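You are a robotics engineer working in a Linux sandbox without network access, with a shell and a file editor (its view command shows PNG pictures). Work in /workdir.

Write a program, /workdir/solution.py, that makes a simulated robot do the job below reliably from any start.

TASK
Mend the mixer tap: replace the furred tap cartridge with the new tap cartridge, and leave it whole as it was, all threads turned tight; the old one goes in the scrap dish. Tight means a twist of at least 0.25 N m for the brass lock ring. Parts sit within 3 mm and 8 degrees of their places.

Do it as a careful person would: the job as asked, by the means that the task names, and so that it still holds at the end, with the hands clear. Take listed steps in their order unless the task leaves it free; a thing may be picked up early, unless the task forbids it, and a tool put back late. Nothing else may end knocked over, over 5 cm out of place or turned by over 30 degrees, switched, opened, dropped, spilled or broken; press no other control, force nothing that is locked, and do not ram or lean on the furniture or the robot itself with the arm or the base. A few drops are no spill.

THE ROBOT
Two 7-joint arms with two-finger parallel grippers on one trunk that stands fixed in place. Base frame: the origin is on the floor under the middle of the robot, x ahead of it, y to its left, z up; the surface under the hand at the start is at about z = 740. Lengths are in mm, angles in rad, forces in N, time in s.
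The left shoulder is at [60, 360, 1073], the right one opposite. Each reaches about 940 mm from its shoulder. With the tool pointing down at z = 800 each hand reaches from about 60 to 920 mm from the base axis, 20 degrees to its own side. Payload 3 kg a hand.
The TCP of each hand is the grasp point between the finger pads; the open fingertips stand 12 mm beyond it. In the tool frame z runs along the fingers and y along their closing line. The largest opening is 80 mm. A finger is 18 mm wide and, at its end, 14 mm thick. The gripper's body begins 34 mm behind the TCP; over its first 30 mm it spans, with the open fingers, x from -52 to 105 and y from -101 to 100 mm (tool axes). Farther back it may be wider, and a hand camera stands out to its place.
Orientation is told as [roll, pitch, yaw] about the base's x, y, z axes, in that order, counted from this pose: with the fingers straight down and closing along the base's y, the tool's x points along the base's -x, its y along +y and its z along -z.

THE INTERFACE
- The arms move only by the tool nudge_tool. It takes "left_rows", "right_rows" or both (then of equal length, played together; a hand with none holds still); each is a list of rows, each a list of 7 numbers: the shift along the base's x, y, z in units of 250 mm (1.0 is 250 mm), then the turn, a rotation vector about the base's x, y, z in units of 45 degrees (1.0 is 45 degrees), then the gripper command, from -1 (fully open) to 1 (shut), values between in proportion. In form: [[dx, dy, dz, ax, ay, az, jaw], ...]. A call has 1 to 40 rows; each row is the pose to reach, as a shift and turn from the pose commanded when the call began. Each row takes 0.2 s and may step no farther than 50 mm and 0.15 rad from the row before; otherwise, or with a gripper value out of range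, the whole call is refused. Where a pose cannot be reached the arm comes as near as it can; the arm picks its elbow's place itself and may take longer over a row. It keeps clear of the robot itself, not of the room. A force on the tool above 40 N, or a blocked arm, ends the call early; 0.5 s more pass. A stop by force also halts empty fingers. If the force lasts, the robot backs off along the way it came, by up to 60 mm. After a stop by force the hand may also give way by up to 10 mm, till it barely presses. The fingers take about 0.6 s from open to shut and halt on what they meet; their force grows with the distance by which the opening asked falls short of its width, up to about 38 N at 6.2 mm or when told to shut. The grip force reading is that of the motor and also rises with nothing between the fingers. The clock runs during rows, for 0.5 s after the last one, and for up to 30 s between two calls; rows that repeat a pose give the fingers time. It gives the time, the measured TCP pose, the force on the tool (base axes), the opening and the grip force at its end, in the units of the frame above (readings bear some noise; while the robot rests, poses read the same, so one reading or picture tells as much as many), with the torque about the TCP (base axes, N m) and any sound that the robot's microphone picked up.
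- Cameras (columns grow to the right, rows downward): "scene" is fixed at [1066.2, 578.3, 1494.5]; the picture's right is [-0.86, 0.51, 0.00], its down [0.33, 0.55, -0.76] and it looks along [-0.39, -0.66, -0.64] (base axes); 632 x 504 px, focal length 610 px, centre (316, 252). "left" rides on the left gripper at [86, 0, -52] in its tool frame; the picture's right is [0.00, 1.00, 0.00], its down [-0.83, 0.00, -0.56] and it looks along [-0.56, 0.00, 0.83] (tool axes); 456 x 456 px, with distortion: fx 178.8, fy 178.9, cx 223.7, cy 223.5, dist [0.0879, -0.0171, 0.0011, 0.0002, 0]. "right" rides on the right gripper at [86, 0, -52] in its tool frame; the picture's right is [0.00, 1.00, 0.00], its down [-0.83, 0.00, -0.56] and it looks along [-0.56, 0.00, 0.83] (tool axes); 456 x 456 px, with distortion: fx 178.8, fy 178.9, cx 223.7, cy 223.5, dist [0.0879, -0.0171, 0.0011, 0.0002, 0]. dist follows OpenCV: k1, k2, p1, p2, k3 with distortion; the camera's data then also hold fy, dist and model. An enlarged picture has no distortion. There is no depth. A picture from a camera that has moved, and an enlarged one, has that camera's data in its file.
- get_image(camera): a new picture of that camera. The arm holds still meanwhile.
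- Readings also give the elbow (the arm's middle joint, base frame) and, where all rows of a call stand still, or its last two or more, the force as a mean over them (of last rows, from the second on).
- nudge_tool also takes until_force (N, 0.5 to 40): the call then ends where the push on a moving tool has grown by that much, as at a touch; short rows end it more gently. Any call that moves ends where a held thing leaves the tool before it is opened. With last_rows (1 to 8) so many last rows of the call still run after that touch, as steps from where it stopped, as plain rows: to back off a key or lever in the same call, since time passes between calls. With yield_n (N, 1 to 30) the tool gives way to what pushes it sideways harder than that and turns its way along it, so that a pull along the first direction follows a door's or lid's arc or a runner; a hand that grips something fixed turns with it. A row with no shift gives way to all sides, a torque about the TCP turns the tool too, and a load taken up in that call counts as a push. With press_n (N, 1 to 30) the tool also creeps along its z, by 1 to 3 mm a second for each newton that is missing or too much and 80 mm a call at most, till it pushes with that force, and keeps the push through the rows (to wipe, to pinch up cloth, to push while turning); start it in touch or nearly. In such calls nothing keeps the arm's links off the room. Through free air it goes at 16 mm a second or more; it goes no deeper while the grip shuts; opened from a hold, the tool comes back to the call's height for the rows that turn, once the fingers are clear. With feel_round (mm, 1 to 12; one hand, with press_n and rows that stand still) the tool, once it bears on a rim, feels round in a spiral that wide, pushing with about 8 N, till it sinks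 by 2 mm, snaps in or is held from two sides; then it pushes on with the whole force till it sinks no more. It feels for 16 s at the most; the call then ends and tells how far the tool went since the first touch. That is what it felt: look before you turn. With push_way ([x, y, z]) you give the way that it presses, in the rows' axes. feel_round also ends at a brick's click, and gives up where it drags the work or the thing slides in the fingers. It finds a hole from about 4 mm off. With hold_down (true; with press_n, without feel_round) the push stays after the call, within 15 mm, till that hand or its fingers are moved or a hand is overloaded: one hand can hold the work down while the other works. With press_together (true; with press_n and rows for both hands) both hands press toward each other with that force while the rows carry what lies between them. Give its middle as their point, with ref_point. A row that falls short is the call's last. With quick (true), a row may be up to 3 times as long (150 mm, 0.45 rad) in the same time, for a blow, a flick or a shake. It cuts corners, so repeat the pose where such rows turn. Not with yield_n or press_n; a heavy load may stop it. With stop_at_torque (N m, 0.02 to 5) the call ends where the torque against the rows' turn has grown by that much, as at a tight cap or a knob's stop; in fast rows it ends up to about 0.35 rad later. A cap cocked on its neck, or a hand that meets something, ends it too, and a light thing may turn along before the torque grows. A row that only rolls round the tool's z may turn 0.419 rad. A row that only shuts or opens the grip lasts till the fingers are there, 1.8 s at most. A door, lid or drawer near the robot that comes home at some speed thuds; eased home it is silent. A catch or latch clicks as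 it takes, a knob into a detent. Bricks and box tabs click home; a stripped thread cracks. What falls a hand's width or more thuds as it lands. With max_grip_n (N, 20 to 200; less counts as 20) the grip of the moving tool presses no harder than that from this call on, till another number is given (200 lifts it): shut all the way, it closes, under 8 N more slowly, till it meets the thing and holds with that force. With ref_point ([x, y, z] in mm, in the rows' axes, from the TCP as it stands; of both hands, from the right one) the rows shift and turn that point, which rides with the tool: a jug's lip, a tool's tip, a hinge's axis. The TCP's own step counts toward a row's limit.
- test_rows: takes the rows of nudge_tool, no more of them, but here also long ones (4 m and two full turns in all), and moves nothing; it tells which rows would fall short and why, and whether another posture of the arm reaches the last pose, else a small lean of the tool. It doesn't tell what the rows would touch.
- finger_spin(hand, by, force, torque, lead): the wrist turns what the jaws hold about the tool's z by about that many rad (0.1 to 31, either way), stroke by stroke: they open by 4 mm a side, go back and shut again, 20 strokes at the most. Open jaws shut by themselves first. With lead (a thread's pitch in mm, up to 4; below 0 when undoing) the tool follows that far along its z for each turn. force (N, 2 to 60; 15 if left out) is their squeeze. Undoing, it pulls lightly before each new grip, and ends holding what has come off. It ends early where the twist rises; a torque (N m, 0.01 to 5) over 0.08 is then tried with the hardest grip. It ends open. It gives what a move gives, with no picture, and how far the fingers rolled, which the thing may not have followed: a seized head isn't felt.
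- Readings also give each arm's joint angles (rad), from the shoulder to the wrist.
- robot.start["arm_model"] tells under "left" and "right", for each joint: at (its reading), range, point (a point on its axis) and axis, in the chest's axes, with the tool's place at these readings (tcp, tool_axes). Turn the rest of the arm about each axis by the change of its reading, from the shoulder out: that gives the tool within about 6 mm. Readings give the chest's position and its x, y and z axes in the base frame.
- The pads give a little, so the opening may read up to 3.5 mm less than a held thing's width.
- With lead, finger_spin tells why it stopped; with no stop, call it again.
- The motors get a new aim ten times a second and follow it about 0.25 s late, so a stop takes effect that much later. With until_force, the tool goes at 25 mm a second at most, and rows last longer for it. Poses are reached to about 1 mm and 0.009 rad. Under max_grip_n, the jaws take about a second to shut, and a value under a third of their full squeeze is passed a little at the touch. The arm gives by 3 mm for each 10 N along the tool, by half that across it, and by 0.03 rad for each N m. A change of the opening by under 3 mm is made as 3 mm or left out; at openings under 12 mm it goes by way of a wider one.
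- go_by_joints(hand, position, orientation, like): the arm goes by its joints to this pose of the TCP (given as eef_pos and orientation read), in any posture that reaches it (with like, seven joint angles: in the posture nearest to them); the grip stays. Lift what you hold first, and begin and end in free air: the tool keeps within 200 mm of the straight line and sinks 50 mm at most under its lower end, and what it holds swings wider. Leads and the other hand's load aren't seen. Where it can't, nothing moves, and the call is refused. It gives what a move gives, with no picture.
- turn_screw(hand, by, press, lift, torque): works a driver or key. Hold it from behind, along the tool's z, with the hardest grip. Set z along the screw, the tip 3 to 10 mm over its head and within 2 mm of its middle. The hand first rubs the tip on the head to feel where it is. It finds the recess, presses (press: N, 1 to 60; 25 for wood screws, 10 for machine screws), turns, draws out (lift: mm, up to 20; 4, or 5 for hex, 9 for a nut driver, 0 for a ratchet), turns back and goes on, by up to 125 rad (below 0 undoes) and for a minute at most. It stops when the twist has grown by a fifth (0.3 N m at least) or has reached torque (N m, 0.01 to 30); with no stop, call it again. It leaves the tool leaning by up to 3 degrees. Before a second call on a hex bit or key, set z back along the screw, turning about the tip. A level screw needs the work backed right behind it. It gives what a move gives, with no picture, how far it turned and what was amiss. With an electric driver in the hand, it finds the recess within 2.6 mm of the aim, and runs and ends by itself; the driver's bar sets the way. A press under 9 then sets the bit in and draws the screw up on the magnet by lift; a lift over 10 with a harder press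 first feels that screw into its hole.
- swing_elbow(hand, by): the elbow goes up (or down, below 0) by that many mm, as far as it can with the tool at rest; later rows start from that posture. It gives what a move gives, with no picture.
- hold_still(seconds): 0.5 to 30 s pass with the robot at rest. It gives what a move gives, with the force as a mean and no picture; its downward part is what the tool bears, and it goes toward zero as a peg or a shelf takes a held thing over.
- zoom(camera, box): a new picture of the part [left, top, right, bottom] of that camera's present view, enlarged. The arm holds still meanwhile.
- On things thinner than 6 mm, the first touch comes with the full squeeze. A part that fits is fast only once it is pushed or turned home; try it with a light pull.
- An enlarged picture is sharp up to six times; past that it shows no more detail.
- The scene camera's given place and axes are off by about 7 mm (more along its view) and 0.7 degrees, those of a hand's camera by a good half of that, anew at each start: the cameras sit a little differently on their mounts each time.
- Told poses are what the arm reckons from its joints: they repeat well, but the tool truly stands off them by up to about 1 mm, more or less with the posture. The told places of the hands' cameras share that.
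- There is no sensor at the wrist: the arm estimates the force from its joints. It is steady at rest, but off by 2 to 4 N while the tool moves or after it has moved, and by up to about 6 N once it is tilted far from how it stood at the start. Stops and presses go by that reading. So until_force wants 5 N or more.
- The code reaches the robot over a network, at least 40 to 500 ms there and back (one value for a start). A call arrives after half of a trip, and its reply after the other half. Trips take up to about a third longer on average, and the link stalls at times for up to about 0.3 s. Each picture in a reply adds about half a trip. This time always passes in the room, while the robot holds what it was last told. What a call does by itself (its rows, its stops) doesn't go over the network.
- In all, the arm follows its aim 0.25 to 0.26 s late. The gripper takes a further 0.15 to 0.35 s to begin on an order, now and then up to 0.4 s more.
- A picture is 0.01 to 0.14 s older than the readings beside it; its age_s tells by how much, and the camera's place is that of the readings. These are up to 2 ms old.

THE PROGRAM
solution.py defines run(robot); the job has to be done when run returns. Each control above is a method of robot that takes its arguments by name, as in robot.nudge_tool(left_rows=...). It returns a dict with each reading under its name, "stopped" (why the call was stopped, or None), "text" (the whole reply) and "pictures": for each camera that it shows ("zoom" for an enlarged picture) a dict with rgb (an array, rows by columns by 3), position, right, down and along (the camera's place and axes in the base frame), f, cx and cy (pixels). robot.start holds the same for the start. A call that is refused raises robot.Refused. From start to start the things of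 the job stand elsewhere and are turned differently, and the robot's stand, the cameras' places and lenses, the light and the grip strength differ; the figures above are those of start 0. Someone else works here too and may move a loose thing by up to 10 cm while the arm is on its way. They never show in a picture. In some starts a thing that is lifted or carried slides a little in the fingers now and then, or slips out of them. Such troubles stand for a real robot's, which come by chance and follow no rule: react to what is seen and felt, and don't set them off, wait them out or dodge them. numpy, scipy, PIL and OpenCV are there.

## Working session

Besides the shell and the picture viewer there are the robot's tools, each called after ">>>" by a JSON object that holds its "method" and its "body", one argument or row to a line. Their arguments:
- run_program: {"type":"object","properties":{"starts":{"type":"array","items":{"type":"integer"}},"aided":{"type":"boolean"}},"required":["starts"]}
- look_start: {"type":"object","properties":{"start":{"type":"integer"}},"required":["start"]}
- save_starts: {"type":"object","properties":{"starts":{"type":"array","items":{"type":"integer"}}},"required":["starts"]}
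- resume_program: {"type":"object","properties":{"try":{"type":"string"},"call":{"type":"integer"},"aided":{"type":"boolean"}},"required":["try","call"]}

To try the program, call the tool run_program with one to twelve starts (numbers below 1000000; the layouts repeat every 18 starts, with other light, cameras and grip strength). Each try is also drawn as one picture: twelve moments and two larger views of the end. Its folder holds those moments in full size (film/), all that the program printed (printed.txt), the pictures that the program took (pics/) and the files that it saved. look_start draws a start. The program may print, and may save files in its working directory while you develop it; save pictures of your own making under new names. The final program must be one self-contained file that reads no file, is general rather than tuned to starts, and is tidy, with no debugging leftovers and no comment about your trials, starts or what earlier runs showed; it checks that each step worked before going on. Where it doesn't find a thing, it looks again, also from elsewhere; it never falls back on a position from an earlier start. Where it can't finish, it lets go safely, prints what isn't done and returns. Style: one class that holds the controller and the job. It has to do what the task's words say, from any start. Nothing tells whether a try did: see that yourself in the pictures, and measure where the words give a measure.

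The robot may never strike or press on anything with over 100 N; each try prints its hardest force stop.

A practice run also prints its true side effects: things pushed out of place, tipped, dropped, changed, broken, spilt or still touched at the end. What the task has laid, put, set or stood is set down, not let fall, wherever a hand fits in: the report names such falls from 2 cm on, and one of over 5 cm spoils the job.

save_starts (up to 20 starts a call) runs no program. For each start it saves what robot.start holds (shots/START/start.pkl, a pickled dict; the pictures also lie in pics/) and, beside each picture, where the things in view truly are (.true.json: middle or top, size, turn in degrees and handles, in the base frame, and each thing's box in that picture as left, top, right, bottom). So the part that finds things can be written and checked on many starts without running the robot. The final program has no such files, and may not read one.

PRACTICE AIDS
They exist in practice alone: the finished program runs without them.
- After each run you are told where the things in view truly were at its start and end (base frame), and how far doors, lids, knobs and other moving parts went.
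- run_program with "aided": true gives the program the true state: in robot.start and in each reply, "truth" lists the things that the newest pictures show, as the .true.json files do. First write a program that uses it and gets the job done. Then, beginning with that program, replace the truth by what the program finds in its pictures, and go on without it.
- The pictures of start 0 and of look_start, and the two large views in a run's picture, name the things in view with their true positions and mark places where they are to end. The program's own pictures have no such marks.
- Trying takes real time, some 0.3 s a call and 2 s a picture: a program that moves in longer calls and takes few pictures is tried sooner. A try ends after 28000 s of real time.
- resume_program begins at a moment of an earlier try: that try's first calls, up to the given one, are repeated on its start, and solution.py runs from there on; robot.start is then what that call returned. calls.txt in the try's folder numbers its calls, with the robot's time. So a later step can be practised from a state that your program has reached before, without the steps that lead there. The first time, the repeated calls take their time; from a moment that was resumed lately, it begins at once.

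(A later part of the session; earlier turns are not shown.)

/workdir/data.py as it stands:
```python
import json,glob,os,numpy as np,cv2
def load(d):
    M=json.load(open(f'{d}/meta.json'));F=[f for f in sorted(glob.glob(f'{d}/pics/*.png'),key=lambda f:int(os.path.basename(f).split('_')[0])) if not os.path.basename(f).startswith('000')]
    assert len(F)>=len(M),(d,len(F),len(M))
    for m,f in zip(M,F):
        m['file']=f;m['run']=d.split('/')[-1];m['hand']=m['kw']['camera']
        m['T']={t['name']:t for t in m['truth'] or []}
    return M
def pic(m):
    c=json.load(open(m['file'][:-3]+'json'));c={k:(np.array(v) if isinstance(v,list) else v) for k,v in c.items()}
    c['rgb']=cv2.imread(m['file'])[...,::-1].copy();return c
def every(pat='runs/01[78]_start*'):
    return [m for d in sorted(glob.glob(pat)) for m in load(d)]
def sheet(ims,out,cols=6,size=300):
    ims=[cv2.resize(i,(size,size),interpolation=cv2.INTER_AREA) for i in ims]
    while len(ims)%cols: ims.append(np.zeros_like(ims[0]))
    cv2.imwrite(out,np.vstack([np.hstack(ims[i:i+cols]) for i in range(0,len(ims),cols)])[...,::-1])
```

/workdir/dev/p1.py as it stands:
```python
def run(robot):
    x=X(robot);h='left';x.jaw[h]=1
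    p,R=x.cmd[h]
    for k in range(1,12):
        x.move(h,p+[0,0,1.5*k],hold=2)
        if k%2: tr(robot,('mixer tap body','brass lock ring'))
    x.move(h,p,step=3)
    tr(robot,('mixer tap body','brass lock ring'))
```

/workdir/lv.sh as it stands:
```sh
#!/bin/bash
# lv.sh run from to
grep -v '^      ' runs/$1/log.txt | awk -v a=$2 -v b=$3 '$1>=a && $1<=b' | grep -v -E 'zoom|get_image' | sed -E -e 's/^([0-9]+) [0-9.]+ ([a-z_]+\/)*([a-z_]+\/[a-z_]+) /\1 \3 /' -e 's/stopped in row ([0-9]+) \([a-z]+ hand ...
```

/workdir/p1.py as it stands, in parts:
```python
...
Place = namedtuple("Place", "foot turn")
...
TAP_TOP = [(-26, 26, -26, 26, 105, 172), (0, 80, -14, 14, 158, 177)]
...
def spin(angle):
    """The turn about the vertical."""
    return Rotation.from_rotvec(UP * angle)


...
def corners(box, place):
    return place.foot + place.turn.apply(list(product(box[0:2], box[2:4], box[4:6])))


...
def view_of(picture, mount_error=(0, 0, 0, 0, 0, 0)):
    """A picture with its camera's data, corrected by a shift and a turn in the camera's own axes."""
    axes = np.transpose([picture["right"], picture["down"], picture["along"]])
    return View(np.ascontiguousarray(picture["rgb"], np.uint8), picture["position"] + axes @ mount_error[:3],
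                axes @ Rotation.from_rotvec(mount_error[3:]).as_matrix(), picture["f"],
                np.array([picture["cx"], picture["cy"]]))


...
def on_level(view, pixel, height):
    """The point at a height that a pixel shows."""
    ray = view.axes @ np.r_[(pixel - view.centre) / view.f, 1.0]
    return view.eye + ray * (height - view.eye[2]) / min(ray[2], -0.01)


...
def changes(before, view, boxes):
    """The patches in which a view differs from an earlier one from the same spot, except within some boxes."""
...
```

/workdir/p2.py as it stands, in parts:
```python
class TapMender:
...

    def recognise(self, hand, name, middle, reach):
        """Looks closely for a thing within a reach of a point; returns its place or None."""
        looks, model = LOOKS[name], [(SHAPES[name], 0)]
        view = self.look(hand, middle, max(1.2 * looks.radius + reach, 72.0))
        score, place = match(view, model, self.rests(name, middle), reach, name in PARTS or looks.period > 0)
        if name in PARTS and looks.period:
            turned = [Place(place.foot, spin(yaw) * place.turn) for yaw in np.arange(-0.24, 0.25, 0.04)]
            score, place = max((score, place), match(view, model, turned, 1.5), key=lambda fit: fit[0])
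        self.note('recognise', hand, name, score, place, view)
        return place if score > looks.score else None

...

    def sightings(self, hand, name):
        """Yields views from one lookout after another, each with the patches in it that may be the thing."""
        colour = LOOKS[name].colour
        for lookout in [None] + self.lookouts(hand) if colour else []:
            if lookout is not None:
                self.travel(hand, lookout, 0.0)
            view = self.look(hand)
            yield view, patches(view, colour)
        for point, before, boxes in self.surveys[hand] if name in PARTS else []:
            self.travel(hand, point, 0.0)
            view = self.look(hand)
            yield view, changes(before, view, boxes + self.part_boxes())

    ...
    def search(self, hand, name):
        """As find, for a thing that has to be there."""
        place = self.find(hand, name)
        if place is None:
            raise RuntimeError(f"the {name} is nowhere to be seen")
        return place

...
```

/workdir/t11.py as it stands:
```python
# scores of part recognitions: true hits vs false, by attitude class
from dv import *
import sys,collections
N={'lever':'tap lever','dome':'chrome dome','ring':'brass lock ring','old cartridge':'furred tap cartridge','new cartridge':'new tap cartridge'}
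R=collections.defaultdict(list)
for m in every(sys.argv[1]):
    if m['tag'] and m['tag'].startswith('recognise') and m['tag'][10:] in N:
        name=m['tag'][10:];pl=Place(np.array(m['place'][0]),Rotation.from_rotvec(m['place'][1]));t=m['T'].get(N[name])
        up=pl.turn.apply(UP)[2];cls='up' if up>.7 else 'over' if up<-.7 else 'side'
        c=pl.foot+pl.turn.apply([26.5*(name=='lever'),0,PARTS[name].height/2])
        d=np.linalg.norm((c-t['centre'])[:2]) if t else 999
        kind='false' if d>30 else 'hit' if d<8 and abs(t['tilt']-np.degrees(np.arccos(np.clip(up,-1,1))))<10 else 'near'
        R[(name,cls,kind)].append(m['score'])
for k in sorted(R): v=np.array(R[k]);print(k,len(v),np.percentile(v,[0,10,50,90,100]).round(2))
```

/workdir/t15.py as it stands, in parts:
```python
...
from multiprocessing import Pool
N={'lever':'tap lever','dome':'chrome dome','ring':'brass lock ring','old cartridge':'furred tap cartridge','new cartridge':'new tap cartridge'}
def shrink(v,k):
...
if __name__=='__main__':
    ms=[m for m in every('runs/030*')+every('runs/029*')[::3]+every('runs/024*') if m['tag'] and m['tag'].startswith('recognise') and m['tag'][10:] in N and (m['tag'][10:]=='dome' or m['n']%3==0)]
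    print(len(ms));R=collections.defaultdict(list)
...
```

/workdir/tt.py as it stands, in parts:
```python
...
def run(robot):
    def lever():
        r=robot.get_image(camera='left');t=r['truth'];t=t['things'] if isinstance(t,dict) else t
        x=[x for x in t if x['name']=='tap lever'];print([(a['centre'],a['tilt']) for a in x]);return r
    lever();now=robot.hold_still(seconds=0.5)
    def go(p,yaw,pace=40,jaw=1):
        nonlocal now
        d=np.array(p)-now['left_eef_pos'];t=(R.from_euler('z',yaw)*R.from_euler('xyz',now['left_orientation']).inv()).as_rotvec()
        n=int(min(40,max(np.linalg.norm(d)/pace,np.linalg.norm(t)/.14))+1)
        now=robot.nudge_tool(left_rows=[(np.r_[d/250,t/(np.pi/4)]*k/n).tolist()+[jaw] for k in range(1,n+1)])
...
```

```bash
cd /workdir && cat dv.py; cat t9.py; python3 t11.py 'runs/03[0-3]*' 2>&1 | grep -E "side|over" 
```

```text
from p1 import *
from data import *
import pickle,time
def draw(view,model,place,im=None,k=1,col=(255,0,255)):
    if im is None: im=cv2.resize(view.rgb,None,fx=k,fy=k,interpolation=cv2.INTER_CUBIC)
    p,w=visible_edges(model,view.eye,place,7*np.linalg.norm(place.foot-view.eye)/view.f/k)
    for u,v in np.clip(pixels(view,place.foot+p),-50,5000): cv2.circle(im,(int(round((u+.5)*k-.5)),int(round((v+.5)*k-.5))),1,col,-1)
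    return im
def undist(c):
    c={k:(np.array(v) if isinstance(v,list) else v) for k,v in c.items()}
    if c.get('dist') is not None:
        K=np.array([[c['f'],0,c['cx']],[0,c.get('fy',c['f']),c['cy']],[0,0,1]]);K2=np.array([[c['f'],0,c['cx']],[0,c['f'],c['cy']],[0,0,1]])
        c['rgb']=cv2.undistort(c['rgb'],K,np.array(c['dist'],float),None,K2)
    return c
def sview(i,cam): return view_of(undist(pickle.load(open(f'shots/{i}/start.pkl','rb'))['pictures'][cam]))
from dv import *
import sys
ims=[]
for a in sys.argv[1:]:
    run,ns=a.split(':')
    ms={m['n']:m for m in load('runs/'+run)}
    for n in ns.split(','):
        m=ms[int(n)];p=pic(m)
        if 'place' in m:
            v=view_of(p,np.array(m['fix']));name=m['tag'].split(' ',1)[1];pl=Place(np.array(m['place'][0]),Rotation.from_rotvec(m['place'][1]))
            model=[(SHAPES[name],0)]
            if m['tag'].startswith('top'): model=[(SHAPES["seat"], 0.0)] + [(SHAPES[k], PARTS[k].seat - MAT_Z) for k in m['fitted']]
            im=draw(v,model,pl,k=1.4)
        else: im=p['rgb'].copy()
        cv2.putText(im,f"{m['run']} {m['n']} {m['tag']} {m.get('score',0):.2f}",(5,20),0,0.6,(255,255,0),2);ims.append(im)
sheet(ims,'tmp/a.png',cols=min(len(ims),4),size=450)
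```

```bash
cd /workdir && cat data.py | head -40; ls runs | tail -42 | tr '\n' ' '; python3 t11.py 'runs/033*' | tail -30
```

```text
import json,glob,os,numpy as np,cv2
def load(d):
    M=json.load(open(f'{d}/meta.json'));F=[f for f in sorted(glob.glob(f'{d}/pics/*.png'),key=lambda f:int(os.path.basename(f).split('_')[0])) if not os.path.basename(f).startswith('000')]
    assert len(F)>=len(M),(d,len(F),len(M))
    for m,f in zip(M,F):
        m['file']=f;m['run']=d.split('/')[-1];m['hand']=m['kw']['camera']
        m['T']={t['name']:t for t in m['truth'] or []}
    return M
def pic(m):
    c=json.load(open(m['file'][:-3]+'json'));c={k:(np.array(v) if isinstance(v,list) else v) for k,v in c.items()}
    c['rgb']=cv2.imread(m['file'])[...,::-1].copy();return c
def every(pat='runs/01[78]_start*'):
    return [m for d in sorted(glob.glob(pat)) for m in load(d)]
def sheet(ims,out,cols=6,size=300):
    ims=[cv2.resize(i,(size,size),interpolation=cv2.INTER_AREA) for i in ims]
    while len(ims)%cols: ims.append(np.zeros_like(ims[0]))
    cv2.imwrite(out,np.vstack([np.hstack(ims[i:i+cols]) for i in range(0,len(ims),cols)])[...,::-1])
029_start234 029_start235 029_start236 029_start237 029_start238 029_start239 030_start302 030_start303 030_start305 030_start308 030_start310 030_start314 030_start317 030_start322 031_start324 031_start325 031_start327 031_start329 031_start330 031_start331 031_start333 031_start334 031_start336 031_start337 032_start342 032_start344 032_start346 032_start349 032_start354 032_start359 033_start360 033_start362 033_start363 033_start365 033_start367 033_start369 033_start371 033_start373 034_start369 035_start369 036_start369 037_start369 ('dome', 'over', 'false') 16 [0.03 0.03 0.03 0.06 0.06]
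('dome', 'over', 'hit') 8 [0.14 0.18 0.21 0.23 0.24]
('dome', 'over', 'near') 1 [0.04 0.04 0.04 0.04 0.04]
('dome', 'up', 'false') 54 [0.02 0.03 0.03 0.04 0.08]
('dome', 'up', 'hit') 28 [0.09 0.11 0.15 0.23 0.25]
('lever', 'over', 'false') 9 [0.07 0.07 0.09 0.1  0.12]
('lever', 'over', 'hit') 11 [0.08 0.15 0.16 0.25 0.29]
('lever', 'over', 'near') 6 [0.08 0.08 0.09 0.12 0.13]
('lever', 'side', 'false') 13 [0.06 0.07 0.07 0.08 0.1 ]
('lever', 'side', 'hit') 20 [0.11 0.12 0.15 0.21 0.22]
('lever', 'side', 'near') 6 [0.05 0.05 0.05 0.08 0.11]
('lever', 'up', 'false') 3 [0.09 0.09 0.11 0.11 0.11]
('lever', 'up', 'hit') 35 [0.16 0.18 0.21 0.23 0.26]
('new cartridge', 'side', 'hit') 12 [0.11 0.12 0.16 0.2  0.25]
('new cartridge', 'up', 'hit') 89 [0.17 0.21 0.23 0.31 0.34]
('old cartridge', 'side', 'false') 122 [0.04 0.04 0.05 0.07 0.08]
('old cartridge', 'side', 'hit') 33 [0.09 0.09 0.12 0.15 0.18]
('old cartridge', 'side', 'near') 6 [0.05 0.06 0.08 0.14 0.14]
('old cartridge', 'up', 'false') 8 [0.05 0.06 0.07 0.07 0.07]
('old cartridge', 'up', 'hit') 69 [0.15 0.16 0.19 0.22 0.24]
('old cartridge', 'up', 'near') 19 [0.07 0.07 0.07 0.07 0.07]
('ring', 'over', 'false') 3 [0.04 0.04 0.04 0.04 0.04]
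('ring', 'over', 'hit') 2 [0.25 0.25 0.25 0.26 0.26]
('ring', 'over', 'near') 1 [0.08 0.08 0.08 0.08 0.08]
('ring', 'side', 'false') 115 [0.03 0.03 0.06 0.14 0.24]
('ring', 'side', 'near') 10 [0.06 0.06 0.1  0.1  0.11]
('ring', 'up', 'false') 3 [0.03 0.03 0.03 0.04 0.04]
('ring', 'up', 'hit') 10 [0.26 0.32 0.37 0.42 0.43]
```

```bash
cd /workdir && cat > t12.py <<'EOF'
# areas of change patches: true part vs others
from dv import *
import sys
N={'lever':'tap lever','dome':'chrome dome','ring':'brass lock ring','old cartridge':'furred tap cartridge','new cartridge':'new tap cartridge'}
def box(t,g=3):
    c=np.array(t['centre']);s=np.array(t['size'])/2+g;s[:2]=s[:2].max()
    return c+np.array(list(product((-1,1),repeat=3)))*s
tr,fa=[],[]
for d in sorted(glob.glob('runs/029*')+glob.glob('runs/03[23]*')):
    M=load(d);S=[m for m in M if m['st'].endswith('survey')];seen=set()
    for i,m in enumerate(M[:-1]):
        if not m['st'].endswith('sightings') or not (M[i+1]['tag'] or '').startswith('recognise'): continue
        name=M[i+1]['tag'][10:]
        if name not in N or N[name] not in m['T']: continue
        t=m['T'][N[name]];key=(name,m['hand'],tuple(np.int32(t['centre'])//10),int(m['now'][m['hand']+'_eef_pos'][1])//20)
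        if key in seen: continue
        seen.add(key);fix=np.array(M[i+1]['fix']);v=view_of(pic(m),fix)
        s=[x for x in S if x['hand']==m['hand'] and np.linalg.norm(view_of(pic(x),fix).eye-v.eye)<6]
        if not s: continue
        s=s[-1];tap=s['T']['chrome dome']['centre'] if 'chrome dome' in s['T'] else None
        if tap is None: continue
        B=[box(x) for k,x in s['T'].items() if k=='new tap cartridge']+[box(x) for k,x in m['T'].items() if k in N.values() and k!=N[name]]+[corners(b,Place(np.r_[tap[:2],752],spin(0))) for b in TAP_TOP]
        row=[]
        for px,a in changes(view_of(pic(s),fix),v,B)[:8]:
            p=on_level(v,px,766.);A=a*((p-v.eye)@v.axes[:,2]/v.f)**2
            if not(-160<p[0]-tap[0]<430 and abs(p[1]-tap[1])<610): continue
            ok=np.linalg.norm(on_level(v,px,t['centre'][2])[:2]-t['centre'][:2])<35;row.append((int(A),ok))
        T=max([a for a,ok in row if ok],default=0);F=max([a for a,ok in row if not ok],default=0);tr.append((name,T,F))
for n in N:
    print(n,'true',sorted(T for k,T,F in tr if k==n));
print('false',np.percentile([F for k,T,F in tr],[10,25,50,75,90,95,100]))
EOF
python3 t12.py
```

```text
lever true [0, 0, 65, 102, 225, 247, 270, 276, 286, 303, 460, 600, 681, 742, 786, 921, 956, 1082, 1087, 1377, 1384, 1426, 1437, 1583, 1633, 1704, 1733, 1761, 1796, 1835, 1915, 1918, 1930, 1943, 1981, 1999, 2002, 2118, 2126, 2273, 2279, 2282, 2301, 2313, 2428, 2488, 2562, 2624, 2702, 2707, 2712, 2720, 2879, 2903, 2991, 2995, 2998, 3037, 3044, 3209, 3214, 3381, 3694, 3802, 4441, 4695]
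dome true [0, 0, 0, 0, 0, 0, 0, 0, 0, 0, 0, 0, 0, 179, 755, 797, 1020, 1024, 1138, 1197, 1420, 1506, 1532, 1541, 1597, 1607, 1614, 1661, 1676, 1729, 1763, 1829, 1957, 1960, 2082, 2102, 2183, 2264, 2481, 2516, 2581, 2585, 2591, 2787, 2852, 2855, 3056]
ring true [0, 0, 0, 0, 187, 351, 375, 629, 887, 896, 952, 1151, 1305, 1318, 1355, 1381, 1382, 1392, 1401, 1476, 1486, 1504, 1505, 1524, 1561, 1573, 1583, 1597, 1600, 1602, 1633, 1643, 1658, 1660, 1671, 1714, 1725, 1824, 1827, 1872, 1877, 1946, 1950, 2067, 2068, 2089, 2142, 3533, 3592]
old cartridge true [0, 0, 0, 0, 0, 0, 63, 352, 438, 709, 712, 890, 900, 942, 946, 962, 963, 979, 1144, 1164, 1212, 1306, 1309, 1444, 1497, 1546, 1632, 1657, 1672, 1703, 1737, 1770, 1999, 2415, 2439, 2497, 2936]
new cartridge true [52, 386, 976, 1267, 1490, 1510, 1536, 1550, 1572, 1581, 1776]
false [   0.      0.    144.5   265.75  752.1   872.65 3632.  ]
```

```bash
cd /workdir && python3 - <<'EOF'
import json
last=None
for e in json.load(open('runs/033_start360/meta.json')):
    for t in e['truth'] or []:
        if t['name'] in('scrap dish','mixer scrap'):
            c=t.get('centre',t.get('top'))[:2]
            if last is None or abs(c[0]-last[0])+abs(c[1]-last[1])>3: print(e['n'],t['name'],c)
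            last=c
EOF
./lv.sh 033_start360 507 563 170 | grep -E "shove|lower|SHOVE" | grep -v -E "go/move|rise|jaws"; echo; ./lv.sh 033_start360 187 274 170 | grep -E "shove|lower|SHOVE|NOTE" | grep -v -E "go/move|rise|jaws"
```

```text
3 mixer scrap [739.0, 205.0]
591 mixer scrap [736.0, 207.0]
661 mixer scrap [718.0, 309.0]
507 SHOVE ring [-25 221 760] [21,237,757]t152
512 shove/lower l 17 [-0.0,-0.0,-50.0] 0.0 {'until_force': 6.0} -> [747.0,222.2,796.6] [0.004,0.0,-0.002] F [-0.3,0.0,0.2] Tz 0.31 w 0.0 g 33.3 el 1226.0 ['stops so far: 
513 shove/shove l 22 [1.4,85.0,0.0] 0.0 {'until_force': 14.0} -> [747.9,307.0,797.5] [0.002,0.0,-0.002] F [-0.7,0.0,-1.5] Tz 0.23 w 0.0 g 33.1 el 1235.0 ['stops so far: 1
529 SHOVE ring [-28 220 760] [21,237,757]t152
531 SHOVE old cartridge [-59 189 768] [-65,193,774]t79
536 shove/lower l 17 [-0.0,-0.0,-50.0] 0.0 {'until_force': 6.0} -> [718.8,224.7,798.2] [0.005,0.0,0.782] F [0.7,-0.4,0.0] Tz 0.32 w 0.0 g 33.5 el 1246.9 ['stops so far: 1
537 shove/lower l 6 [-0.0,-0.0,-17.2] 0.0 {'until_force': 6.0} -> [718.9,224.9,798.1] [0.004,0.0,0.782] F [0.8,-0.5,0.9] Tz 0.22 w 0.0 g 33.4 el 1246.9 ['stops so far: 1,
538 shove/shove l 7 [17.7,-17.7,0.0] 0.0 {'press_n': 8.0,'push_way': [0,0,-1]} -> [736.7,208.0,792.9] [0.002,-0.001,0.782] F [-1.2,3.3,7.5] Tz 0.2 w 0.0 g 32.9 el 1228.8 
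555 SHOVE ring [-25 220 760] [21,238,757]t153
560 shove/lower l 17 [-0.0,-0.0,-50.0] 0.0 {'until_force': 6.0} -> [748.8,213.9,793.0] [0.0,0.003,0.002] F [-0.5,0.7,3.5] Tz 0.24 w 0.0 g 32.9 el 1219.9 ['stops so far: 1
561 shove/shove l 24 [0.0,93.0,0.0] 0.0 {'until_force': 14.0} -> [748.7,306.6,790.9] [0.0,0.003,0.002] F [1.0,0.3,-0.6] Tz 0.25 w 0.0 g 33.4 el 1230.0 ['stops so far: 1,t

187 SHOVE old cartridge [ 27 109 764] [24,103,765]t90
192 shove/lower l 17 [-0.0,-0.0,-50.0] 0.0 {'until_force': 6.0} -> [810.0,153.5,789.4] [0.001,-0.001,-1.968] F [0.8,0.8,-1.0] Tz 0.12 w 0.0 g 33.4 el 1128.9 ["STOP16 touc
193 shove/lower l 5 [-0.0,-0.0,-12.4] 0.0 {'until_force': 6.0} -> [809.8,153.8,789.3] [0.001,-0.001,-1.966] F [1.3,1.6,-1.0] Tz 0.18 w 0.0 g 33.5 el 1129.0 ["STOP3 touch
194 shove/shove l 19 [28.7,69.3,0.0] 0.0 {'press_n': 8.0,'push_way': [0,0,-1]} -> [813.4,160.1,789.4] [0.005,-0.007,-1.969] F [0.9,0.3,-0.4] Tz 0.16 w 6.2 g 0.0 el 1127.1
202 NOTE recognise old cartridge 0.13 [818.3 173.6 764.4] yaw -159.2 up 0.0 err [14.3 25.6] -40.2
204 SHOVE old cartridge [ 33 111 764] [30,107,764]t90
209 shove/lower l 17 [-0.0,-0.0,-50.0] 0.0 {'until_force': 6.0} -> [762.3,133.2,789.4] [0.002,0.005,-1.178] F [-1.0,0.7,0.0] Tz 0.24 w 0.0 g 32.9 el 1183.8 ['stops so far
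210 shove/shove l 16 [58.2,24.1,0.0] 0.0 {'until_force': 14.0} -> [819.7,157.6,789.2] [0.0,0.003,-1.178] F [0.6,-1.0,1.6] Tz 0.22 w 0.0 g 33.9 el 1113.0 ['stops so far: 1
218 NOTE recognise old cartridge 0.13 [819.5 175.8 764.4] yaw -159.0 up -0.0 err [13.5 25.8] -40.0
222 NOTE recognise old cartridge 0.10 [821.3 175.8 764.4] yaw -119.0 up 0.0 err [15.3 25.8] -0.0
227 NOTE recognise old cartridge 0.13 [819.6 175.6 764.4] yaw -159.0 up 0.0 err [13.6 25.6] -40.0
231 NOTE recognise old cartridge 0.09 [821.2 176.  764.4] yaw -119.1 up 0.0 err [15.2 26. ] -0.1
236 NOTE recognise old cartridge 0.13 [820.1 175.6 764.4] yaw -159.1 up 0.0 err [14.1 25.6] -40.1
240 NOTE recognise old cartridge 0.09 [821.1 175.9 764.4] yaw -118.8 up 0.0 err [15.1 25.9] 0.2
245 NOTE recognise old cartridge 0.13 [819.8 176.  764.4] yaw -159.0 up 0.0 err [13.8 26. ] -40.0
249 NOTE recognise old cartridge 0.09 [820.8 175.9 764.4] yaw -118.7 up 0.0 err [14.8 25.9] 0.3
254 NOTE recognise old cartridge 0.13 [819.9 175.5 764.4] yaw -159.2 up 0.0 err [13.9 25.5] -40.2
258 NOTE recognise old cartridge 0.09 [820.7 175.7 764.4] yaw -118.8 up 0.0 err [14.7 25.7] 0.2
263 NOTE recognise old cartridge 0.13 [819.7 175.8 764.4] yaw -159.2 up 0.0 err [13.7 25.8] -40.2
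265 SHOVE old cartridge [ 34 114 764] [32,109,764]t90
270 shove/lower l 17 [-0.0,-0.0,-50.0] 0.0 {'until_force': 6.0} -> [810.0,172.5,789.2] [0.0,0.0,-0.393] F [-0.8,0.4,-0.6] Tz 0.25 w 0.0 g 33.7 el 1140.2 ['stops so far: 1
271 shove/lower l 5 [-0.0,-0.0,-12.2] 0.0 {'until_force': 6.0} -> [809.6,172.4,789.1] [0.0,0.0,-0.393] F [-0.2,1.0,-0.1] Tz 0.21 w 0.0 g 33.0 el 1141.0 ['stops so far: 1,
272 shove/shove l 19 [28.7,69.3,0.0] 0.0 {'press_n': 8.0,'push_way': [0,0,-1]} -> [840.0,242.3,780.9] [-0.009,-0.007,-0.393] F [0.3,1.4,9.1] Tz 0.23 w 0.0 g 33.4 el 1105.
```

```bash
cd /workdir && grep -E "^194 " runs/033_start360/log.txt | cut -c150-600; sh() { echo "== $1"; ./lv.sh 033_start$1 $2 $3 400 | grep -E "shove/shove |shove/lower|SHOVE|LAB|NOTE recognise $4" | grep -vE "NOTE.* 0\.0[0-9] " | sed -E -e "s/\['stops so far[^']*',?/[/" -e "s/ Tz [-0-9.]+//" -e "s/ g [0-9.]+ el [0-9.]+//" -e "s/'//g" -e "s/,push_way: \[0,0,-1\]//" | awk '!/shove\/lower/ || /STOP/' | cut -c1-190; }; sh 362 555 621 old; sh 365 165 275 new; sh 371 453 492 lever
```

```text
07, -1.969] F [0.9, 0.3, -0.4] Tz 0.16 w 6.2 g 0.0 el 1127.1 ['stops so far: 1, the hardest at 40 N', 'stopped in row 4 (left hand): the force on the tool passed its limit at 40 N (the readings are from after the stop); the commanded pose is now the measured one']
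== 362
555 LAB old cartridge [-4,71,799]t90
564 NOTE recognise old cartridge 0.16 [600.1  86.2 794.4] yaw 11.9 up 0.0 err [-17.9 -23.8] -40.1
566 SHOVE old cartridge [ -7  66 794] [-4,71,799]t90
572 shove/shove l 32 [128.0,0.0,0.0] 0.0 {until_force: 14.0} -> [695.7,117.2,797.9] [0.004,-0.002,-1.567] F [-2.4,0.2,0.0] w 0.0 
580 NOTE recognise old cartridge 0.10 [607.1  85.2 794.4] yaw 19.4 up 0.0 err [-27.9  -9.8] 2.4
585 NOTE recognise old cartridge 0.14 [607.7  83.  794.4] yaw -23.2 up -0.0 err [-27.3 -12. ] -40.2
587 SHOVE old cartridge [  8  51 794] [12,56,800]t90
592 shove/lower l 17 [-0.0,-0.0,-50.0] 0.0 {until_force: 6.0} -> [637.0,99.0,824.7] [0.003,-0.447,-1.571] F [1.0,0.1,1.0] w 0.0 ["STOP14 touch
593 shove/lower l 6 [-0.0,-0.0,-17.7] 0.0 {until_force: 6.0} -> [636.9,98.7,824.6] [0.003,-0.447,-1.571] F [1.0,0.1,0.5] w 0.0 ["STOP3 touch
594 shove/shove l 28 [101.6,42.1,0.0] 0.0 {press_n: 8.0} -> [737.8,140.6,767.9] [0.003,-0.447,-1.571] F [-1.4,-0.6,1.7] w 0.0 
602 NOTE recognise old cartridge 0.11 [610.2  82.4 794.4] yaw 45.8 up 0.0 err [-28.8  -3.6] 38.8
604 SHOVE old cartridge [ 12  46 794] [16,47,800]t90
609 shove/lower l 17 [-0.0,-0.0,-50.0] 0.0 {until_force: 6.0} -> [637.2,98.6,819.9] [-0.004,-0.449,-1.571] F [-0.7,1.1,0.5] w 0.0 ["STOP15 touch
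610 shove/lower l 5 [-0.0,-0.0,-12.9] 0.0 {until_force: 6.0} -> [637.7,98.8,819.7] [-0.004,-0.449,-1.571] F [-1.5,0.8,0.9] w 0.0 ["STOP3 touch
611 shove/shove l 28 [101.6,42.1,0.0] 0.0 {press_n: 8.0} -> [736.8,139.1,766.8] [-0.003,-0.45,-1.574] F [-10.2,-1.3,10.0] w 0.0 
619 NOTE recognise old cartridge 0.11 [613.6  78.  794.4] yaw -7.5 up 0.0 err [-29.4   4. ] 2.5
621 SHOVE old cartridge [ 15  36 794] [20,35,800]t90
== 365
165 LAB new cartridge [-20,-44,818]t0
175 NOTE recognise new cartridge 0.27 [656.   47.4 782. ] yaw 17.2 up 1.0 err [3.  1.4] -0.8
179 SHOVE new cartridge [-17 -42 806] [-20,-44,818]t0
184 shove/lower r 17 [-0.0,-0.0,-50.0] 0.0 {until_force: 6.0} -> [656.3,29.1,856.3] [-0.002,-0.452,1.573] F [0.0,-0.2,1.2] w 0.0 ["STOP3 touch
185 shove/lower r 17 [-0.0,-0.0,-49.3] 0.0 {until_force: 6.0} -> [656.5,29.2,856.5] [-0.002,-0.452,1.573] F [0.6,0.3,1.9] w 0.0 ["STOP3 touch
186 shove/shove r 19 [0.0,-75.0,0.0] 0.0 {press_n: 8.0} -> [655.5,-45.9,802.8] [-0.002,-0.452,1.573] F [-0.6,-0.4,-0.1] w 0.0 
192 NOTE recognise new cartridge 0.20 [653.6  52.8 782. ] yaw 19.5 up 1.0 err [0.6 6.8] 1.5
197 SHOVE new cartridge [-20 -37 806] [-20,-44,818]t0
202 shove/lower r 17 [-0.0,-0.0,-50.0] 0.0 {until_force: 6.0} -> [641.0,34.3,857.6] [-0.003,-0.45,1.176] F [-0.1,-1.0,1.1] w 0.0 ["STOP3 touch
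203 shove/lower r 17 [-0.0,-0.0,-50.6] 0.0 {until_force: 6.0} -> [641.3,34.6,857.6] [-0.007,-0.454,1.178] F [-0.3,-1.7,-0.5] w 0.0 ["STOP3 touch
204 shove/shove r 19 [0.0,-75.0,0.0] 0.0 {press_n: 8.0} -> [641.0,-40.7,818.8] [0.005,-0.45,1.175] F [-1.8,-0.4,1.6] w 0.0 
210 NOTE recognise new cartridge 0.17 [590.7 -11.3 764.4] yaw 0.5 up 0.0 err [-23.3  19.7] 40.5
212 SHOVE new cartridge [ -64 -116  764] [-59,-121,765]t90
220 shove/shove l 9 [-23.3,23.3,0.0] 0.0 {until_force: 14.0} -> [620.0,-37.6,789.8] [0.003,-0.003,-0.787] F [2.3,-2.9,1.1] w 0.0 
226 NOTE recognise new cartridge 0.20 [590.8 -11.6 764.4] yaw 0.8 up 0.0 err [-23.2  19.4] 40.8
230 SHOVE new cartridge [ -64 -116  764] [-59,-121,764]t90
235 shove/lower r 17 [-0.0,-0.0,-50.0] 0.0 {until_force: 6.0} -> [610.6,-44.7,787.4] [-0.002,-0.002,1.578] F [0.4,0.8,1.2] w 0.0 ["STOP16 touch
236 shove/lower r 4 [-0.0,-0.0,-10.4] 0.0 {until_force: 6.0} -> [610.2,-45.4,786.9] [-0.002,-0.002,1.578] F [-0.4,-0.1,1.7] w 0.0 ["STOP3 touch
237 shove/shove r 12 [0.0,-45.0,0.0] 0.0 {press_n: 8.0} -> [610.0,-84.7,765.0] [-0.004,-0.007,1.578] F [-1.8,8.7,8.4] w 0.0 
243 NOTE recognise new cartridge 0.16 [594.   -5.2 764.4] yaw -36.7 up 0.0 err [-24.   18.8] -1.7
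245 SHOVE new cartridge [ -60 -109  764] [-55,-114,765]t90
250 shove/shove r 9 [-33.0,-0.0,0.0] 0.0 {until_force: 14.0} -> [628.7,-19.5,768.2] [0.0,0.0,1.567] F [-0.1,-0.4,-0.5] w 0.0 
256 NOTE recognise new cartridge 0.25 [579.6   0.9 764.4] yaw -46.1 up 0.0 err [-20.4  21.9] -0.1
260 SHOVE new cartridge [ -77 -106  764] [-73,-111,764]t90
266 shove/lower r 17 [-0.0,-0.0,-50.0] 0.0 {until_force: 6.0} -> [600.7,-23.3,789.8] [0.0,-0.002,-2.747] F [-0.7,0.4,0.4] w 0.0 ["STOP15 touch
267 shove/lower r 5 [-0.0,-0.0,-12.8] 0.0 {until_force: 6.0} -> [600.6,-23.4,789.8] [0.0,-0.002,-2.747] F [0.0,0.4,0.0] w 0.0 ["STOP3 touch
268 shove/shove r 12 [17.2,-41.6,0.0] 0.0 {press_n: 8.0} -> [617.3,-65.4,771.6] [-0.002,0.0,-2.747] F [-0.4,-0.7,6.6] w 0.0 
274 NOTE recognise new cartridge 0.20 [566.7 -10.1 764.4] yaw 11.7 up 0.0 err [-26.3  15.9] 38.7
== 371
453 LAB lever [33,-82,803]t0
462 NOTE recognise lever 0.10 [707.4  28.7 778.2] yaw 132.2 up -1.0 err [15.6 -1. ] -172.8
471 NOTE recognise lever 0.13 [708.   23.7 778.2] yaw 128.7 up -1.0 err [16.2 -6. ] -176.3
473 SHOVE lever [ 34 -67 761] [33,-82,803]t0
479 shove/lower r 17 [-0.0,-0.0,-50.0] 0.0 {until_force: 6.0} -> [661.5,10.1,824.1] [-0.002,0.0,1.569] F [0.1,0.4,1.7] w 0.0 ["STOP10 touch
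480 shove/lower r 9 [-0.0,-0.0,-26.1] 0.0 {until_force: 6.0} -> [661.6,10.3,824.1] [-0.002,0.0,1.569] F [-1.1,-0.3,4.0] w 0.0 ["STOP2 touch
481 shove/shove r 24 [93.0,0.0,0.0] 0.0 {press_n: 8.0} -> [753.9,10.7,816.8] [0.0,0.0,1.569] F [-0.1,0.7,2.0] w 0.0 
489 NOTE recognise lever 0.15 [811.7  58.6 778.2] yaw 86.2 up -1.0 err [ 5.4 53.9] 4.2
492 SHOVE lever [137 -33 761] [136,-59,764]t176
```

```bash
cd /workdir && python3 - <<'EOF'
import glob,re,json,numpy as np,os
N={'tap lever':'lever','chrome dome':'dome','brass lock ring':'ring','furred tap cartridge':'old','new tap cartridge':'new'}
tot=0
for d in sorted(glob.glob('runs/0*')):
    if not os.path.exists(d+'/log.txt') or not os.path.exists(d+'/meta.json'): continue
    L=open(d+'/log.txt').read().split('\n');M=json.load(open(d+'/meta.json'));tot+=1
    tap=next((t['centre'] for m in M for t in m.get('truth') or [] if t['name']=='chrome dome'),None)
    for l in L:
        if 'held thing left the tool' in l:
            n=int(l.split()[0]);st=l.split()[2];p=np.array(eval(re.search(r'-> (\[.*?\])',l).group(1)))
            if tap is None: print(d[5:],n,st[-40:],'unaided');continue
            before={};after={}
            for m in M:
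                for t in m.get('truth') or []:
                    if t['name'] in N:
                        if m['n']<n: before[t['name']]=t
                        elif m['n']<n+22: after.setdefault(t['name'],t)
            mv=[(N[k],np.int32(np.array(t['centre'])-[*tap[:2],0]).tolist(),t['tilt']) for k,t in after.items() if k in before and np.linalg.norm(np.subtract(t['centre'],before[k]['centre']))>8]
            print(d[5:],n,st[-45:],np.int32(p-[*tap[:2],0]).tolist(),mv)
print(tot)
EOF
```

```text
021_start0 168 screw_ring_on/fetch/rise [5, 468, 792] []
024_start200 148 fit/put_on/over_tap/over_block/travel/go/move [1, -84, 964] [('new', [-5, -212, 765], 90)]
024_start200 164 fit/put_on/fetch/hand_over/travel/go/move [-53, -172, 1125] [('new', [-112, -156, 764], 91)]
024_start209 148 fit/put_on/over_tap/over_block/travel/go/move [2, -62, 965] [('new', [6, -95, 783], 0)]
028_start216 192 fit/put_on/over_tap/over_block/travel/go/move [102, 451, 801] []
029_start234 82 take_off/park/set_down/travel/go/move [-90, 432, 964] [('dome', [-116, 419, 753], 0)]
029_start238 902 drop/fetch/pick_up/rise [67, 208, 805] []
030_start317 244 fit/put_on/over_tap/over_block/travel/go/move [13, -130, 965] [('dome', [99, -132, 765], 180)]
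032_start346 63 take_off/park/set_down/travel/go/move [30, -157, 964] [('lever', [-38, -104, 764], 176)]
032_start346 212 drop/fetch/pick_up/rise [-13, -119, 819] [('ring', [77, -288, 748], 0)]
032_start349 205 recover/fetch/pick_up/rise [-8, -275, 793] []
032_start349 246 drop/travel/go/move [-7, 276, 941] [('dome', [-127, 285, 753], 180)]
033_start362 400 drop/travel/go/move [61, -124, 957] [('dome', [130, -138, 765], 180)]
033_start373 192 recover/park/travel/go/move [-19, -173, 948] []
033_start373 248 drop/travel/go/move [51, 106, 943] []
65
```

```bash
cd /workdir && ./lv.sh 033_start363 364 500 150 | grep -E "SHOVE|NOTE recognise ring|shove/shove |locate/shove " | head -50; python3 t9.py 033_start363:372,373,374,376 2>&1 | tail -1
```

```text
373 NOTE recognise ring 0.04 [713.4  78.2 776.3] yaw 179.5 up 0.0 err [262.4 444.2] 0.0 (old truth)
374 NOTE recognise ring 0.03 [742.9 194.4 760.3] yaw -92.3 up 0.0 err [291.9 560.4] 0.0 (old truth)
377 NOTE recognise ring 0.03 [720.9 134.4 772.3] yaw 49.5 up 0.0 err [269.9 500.4] 0.0 (old truth)
378 NOTE recognise ring 0.05 [673.6  85.4 776.3] yaw -2.5 up 0.0 err [222.6 451.4] 0.0 (old truth)
382 NOTE recognise ring 0.03 [746.7 181.7 760.3] yaw 86.3 up 0.0 err [295.7 547.7] 0.0 (old truth)
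383 NOTE recognise ring 0.06 [660.9  54.  776.3] yaw 87.9 up 0.0 err [209.9 420. ] 0.0 (old truth)
386 NOTE recognise ring 0.09 [778.8 170.2 760.3] yaw 90.5 up 0.0 err [327.8 536.2] 0.0 (old truth)
387 NOTE recognise ring 0.06 [662.4  45.4 776.3] yaw 94.6 up 0.0 err [211.4 411.4] 0.0 (old truth)
387 SHOVE ring [ 28 243 757] [-272,-305,748]t180
393 shove/shove l 24 [-85.9,35.6,0.0] 0.0 {'until_force': 14.0} -> [710.9,200.2,767.6] [-0.002,0.002,-1.957] F [-0.2,-1.1,0.4] Tz 0.01 w 0.0 g 25.1 el
399 NOTE recognise ring 0.06 [661.4  54.  776.3] yaw 88.9 up 0.0 err [210.4 420. ] 0.0 (old truth)
400 NOTE recognise ring 0.04 [749.2 219.9 760.3] yaw -110.2 up 0.0 err [298.2 585.9] 0.0 (old truth)
403 NOTE recognise ring 0.08 [780.2 170.5 760.3] yaw 90.1 up 0.0 err [329.2 536.5] 0.0 (old truth)
404 NOTE recognise ring 0.06 [662.2  45.5 776.3] yaw 94.0 up 0.0 err [211.2 411.5] 0.0 (old truth)
408 NOTE recognise ring 0.05 [715.   78.  776.3] yaw -178.7 up 0.0 err [264. 444.] 0.0 (old truth)
409 NOTE recognise ring 0.03 [748.1 194.6 760.3] yaw -95.0 up 0.0 err [297.1 560.6] 0.0 (old truth)
412 NOTE recognise ring 0.03 [755.1 139.6 772.3] yaw 64.8 up 0.0 err [304.1 505.6] 0.0 (old truth)
413 NOTE recognise ring 0.07 [709.4  75.3 776.3] yaw 163.2 up 0.0 err [258.4 441.3] 0.0 (old truth)
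413 SHOVE ring [ 26 239 758] [-272,-305,748]t180
437 NOTE recognise ring 0.04 [733.8 213.7 760.3] yaw 19.8 up 0.0 err [282.8 579.7] 0.0 (old truth)
438 NOTE recognise ring 0.10 [618.1 295.4 760.3] yaw -6.9 up 0.0 err [167.1 661.4] 0.0 (old truth)
441 NOTE recognise ring 0.06 [619.5 270.  760.3] yaw 0.9 up 0.0 err [168.5 636. ] 0.0 (old truth)
442 NOTE recognise ring 0.08 [773.7 173.3 760.3] yaw 88.5 up 0.0 err [322.7 539.3] 0.0 (old truth)
446 NOTE recognise ring 0.13 [641.  288.2 760.3] yaw 170.3 up 0.0 err [190.  654.2] 0.0 (old truth)
447 NOTE recognise ring 0.03 [742.4 193.8 760.3] yaw -94.7 up 0.0 err [291.4 559.8] 0.0 (old truth)
450 NOTE recognise ring 0.03 [751.1 139.7 772.3] yaw 43.1 up 0.0 err [300.1 505.7] 0.0 (old truth)
450 SHOVE ring [ 27 243 757] [-272,-305,748]t180
457 shove/shove l 24 [-85.9,35.6,0.0] 0.0 {'until_force': 14.0} -> [710.3,200.1,777.9] [0.0,0.004,1.182] F [-0.2,-2.0,-1.7] Tz 0.06 w 0.0 g 25.2 el 12
465 NOTE recognise ring 0.04 [748.8 220.  760.3] yaw -109.7 up 0.0 err [297.8 586. ] 0.0 (old truth)
466 NOTE recognise ring 0.11 [618.3 300.5 760.3] yaw -6.9 up 0.0 err [167.3 666.5] 0.0 (old truth)
469 NOTE recognise ring 0.06 [616.7 282.2 760.3] yaw -5.2 up 0.0 err [165.7 648.2] 0.0 (old truth)
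470 NOTE recognise ring 0.07 [764.6 187.4 760.3] yaw -89.2 up 0.0 err [313.6 553.4] 0.0 (old truth)
474 NOTE recognise ring 0.15 [639.8 285.5 760.3] yaw 170.3 up 0.0 err [188.8 651.5] 0.0 (old truth)
477 SHOVE ring [-92 347 760] [-272,-305,748]t180
```

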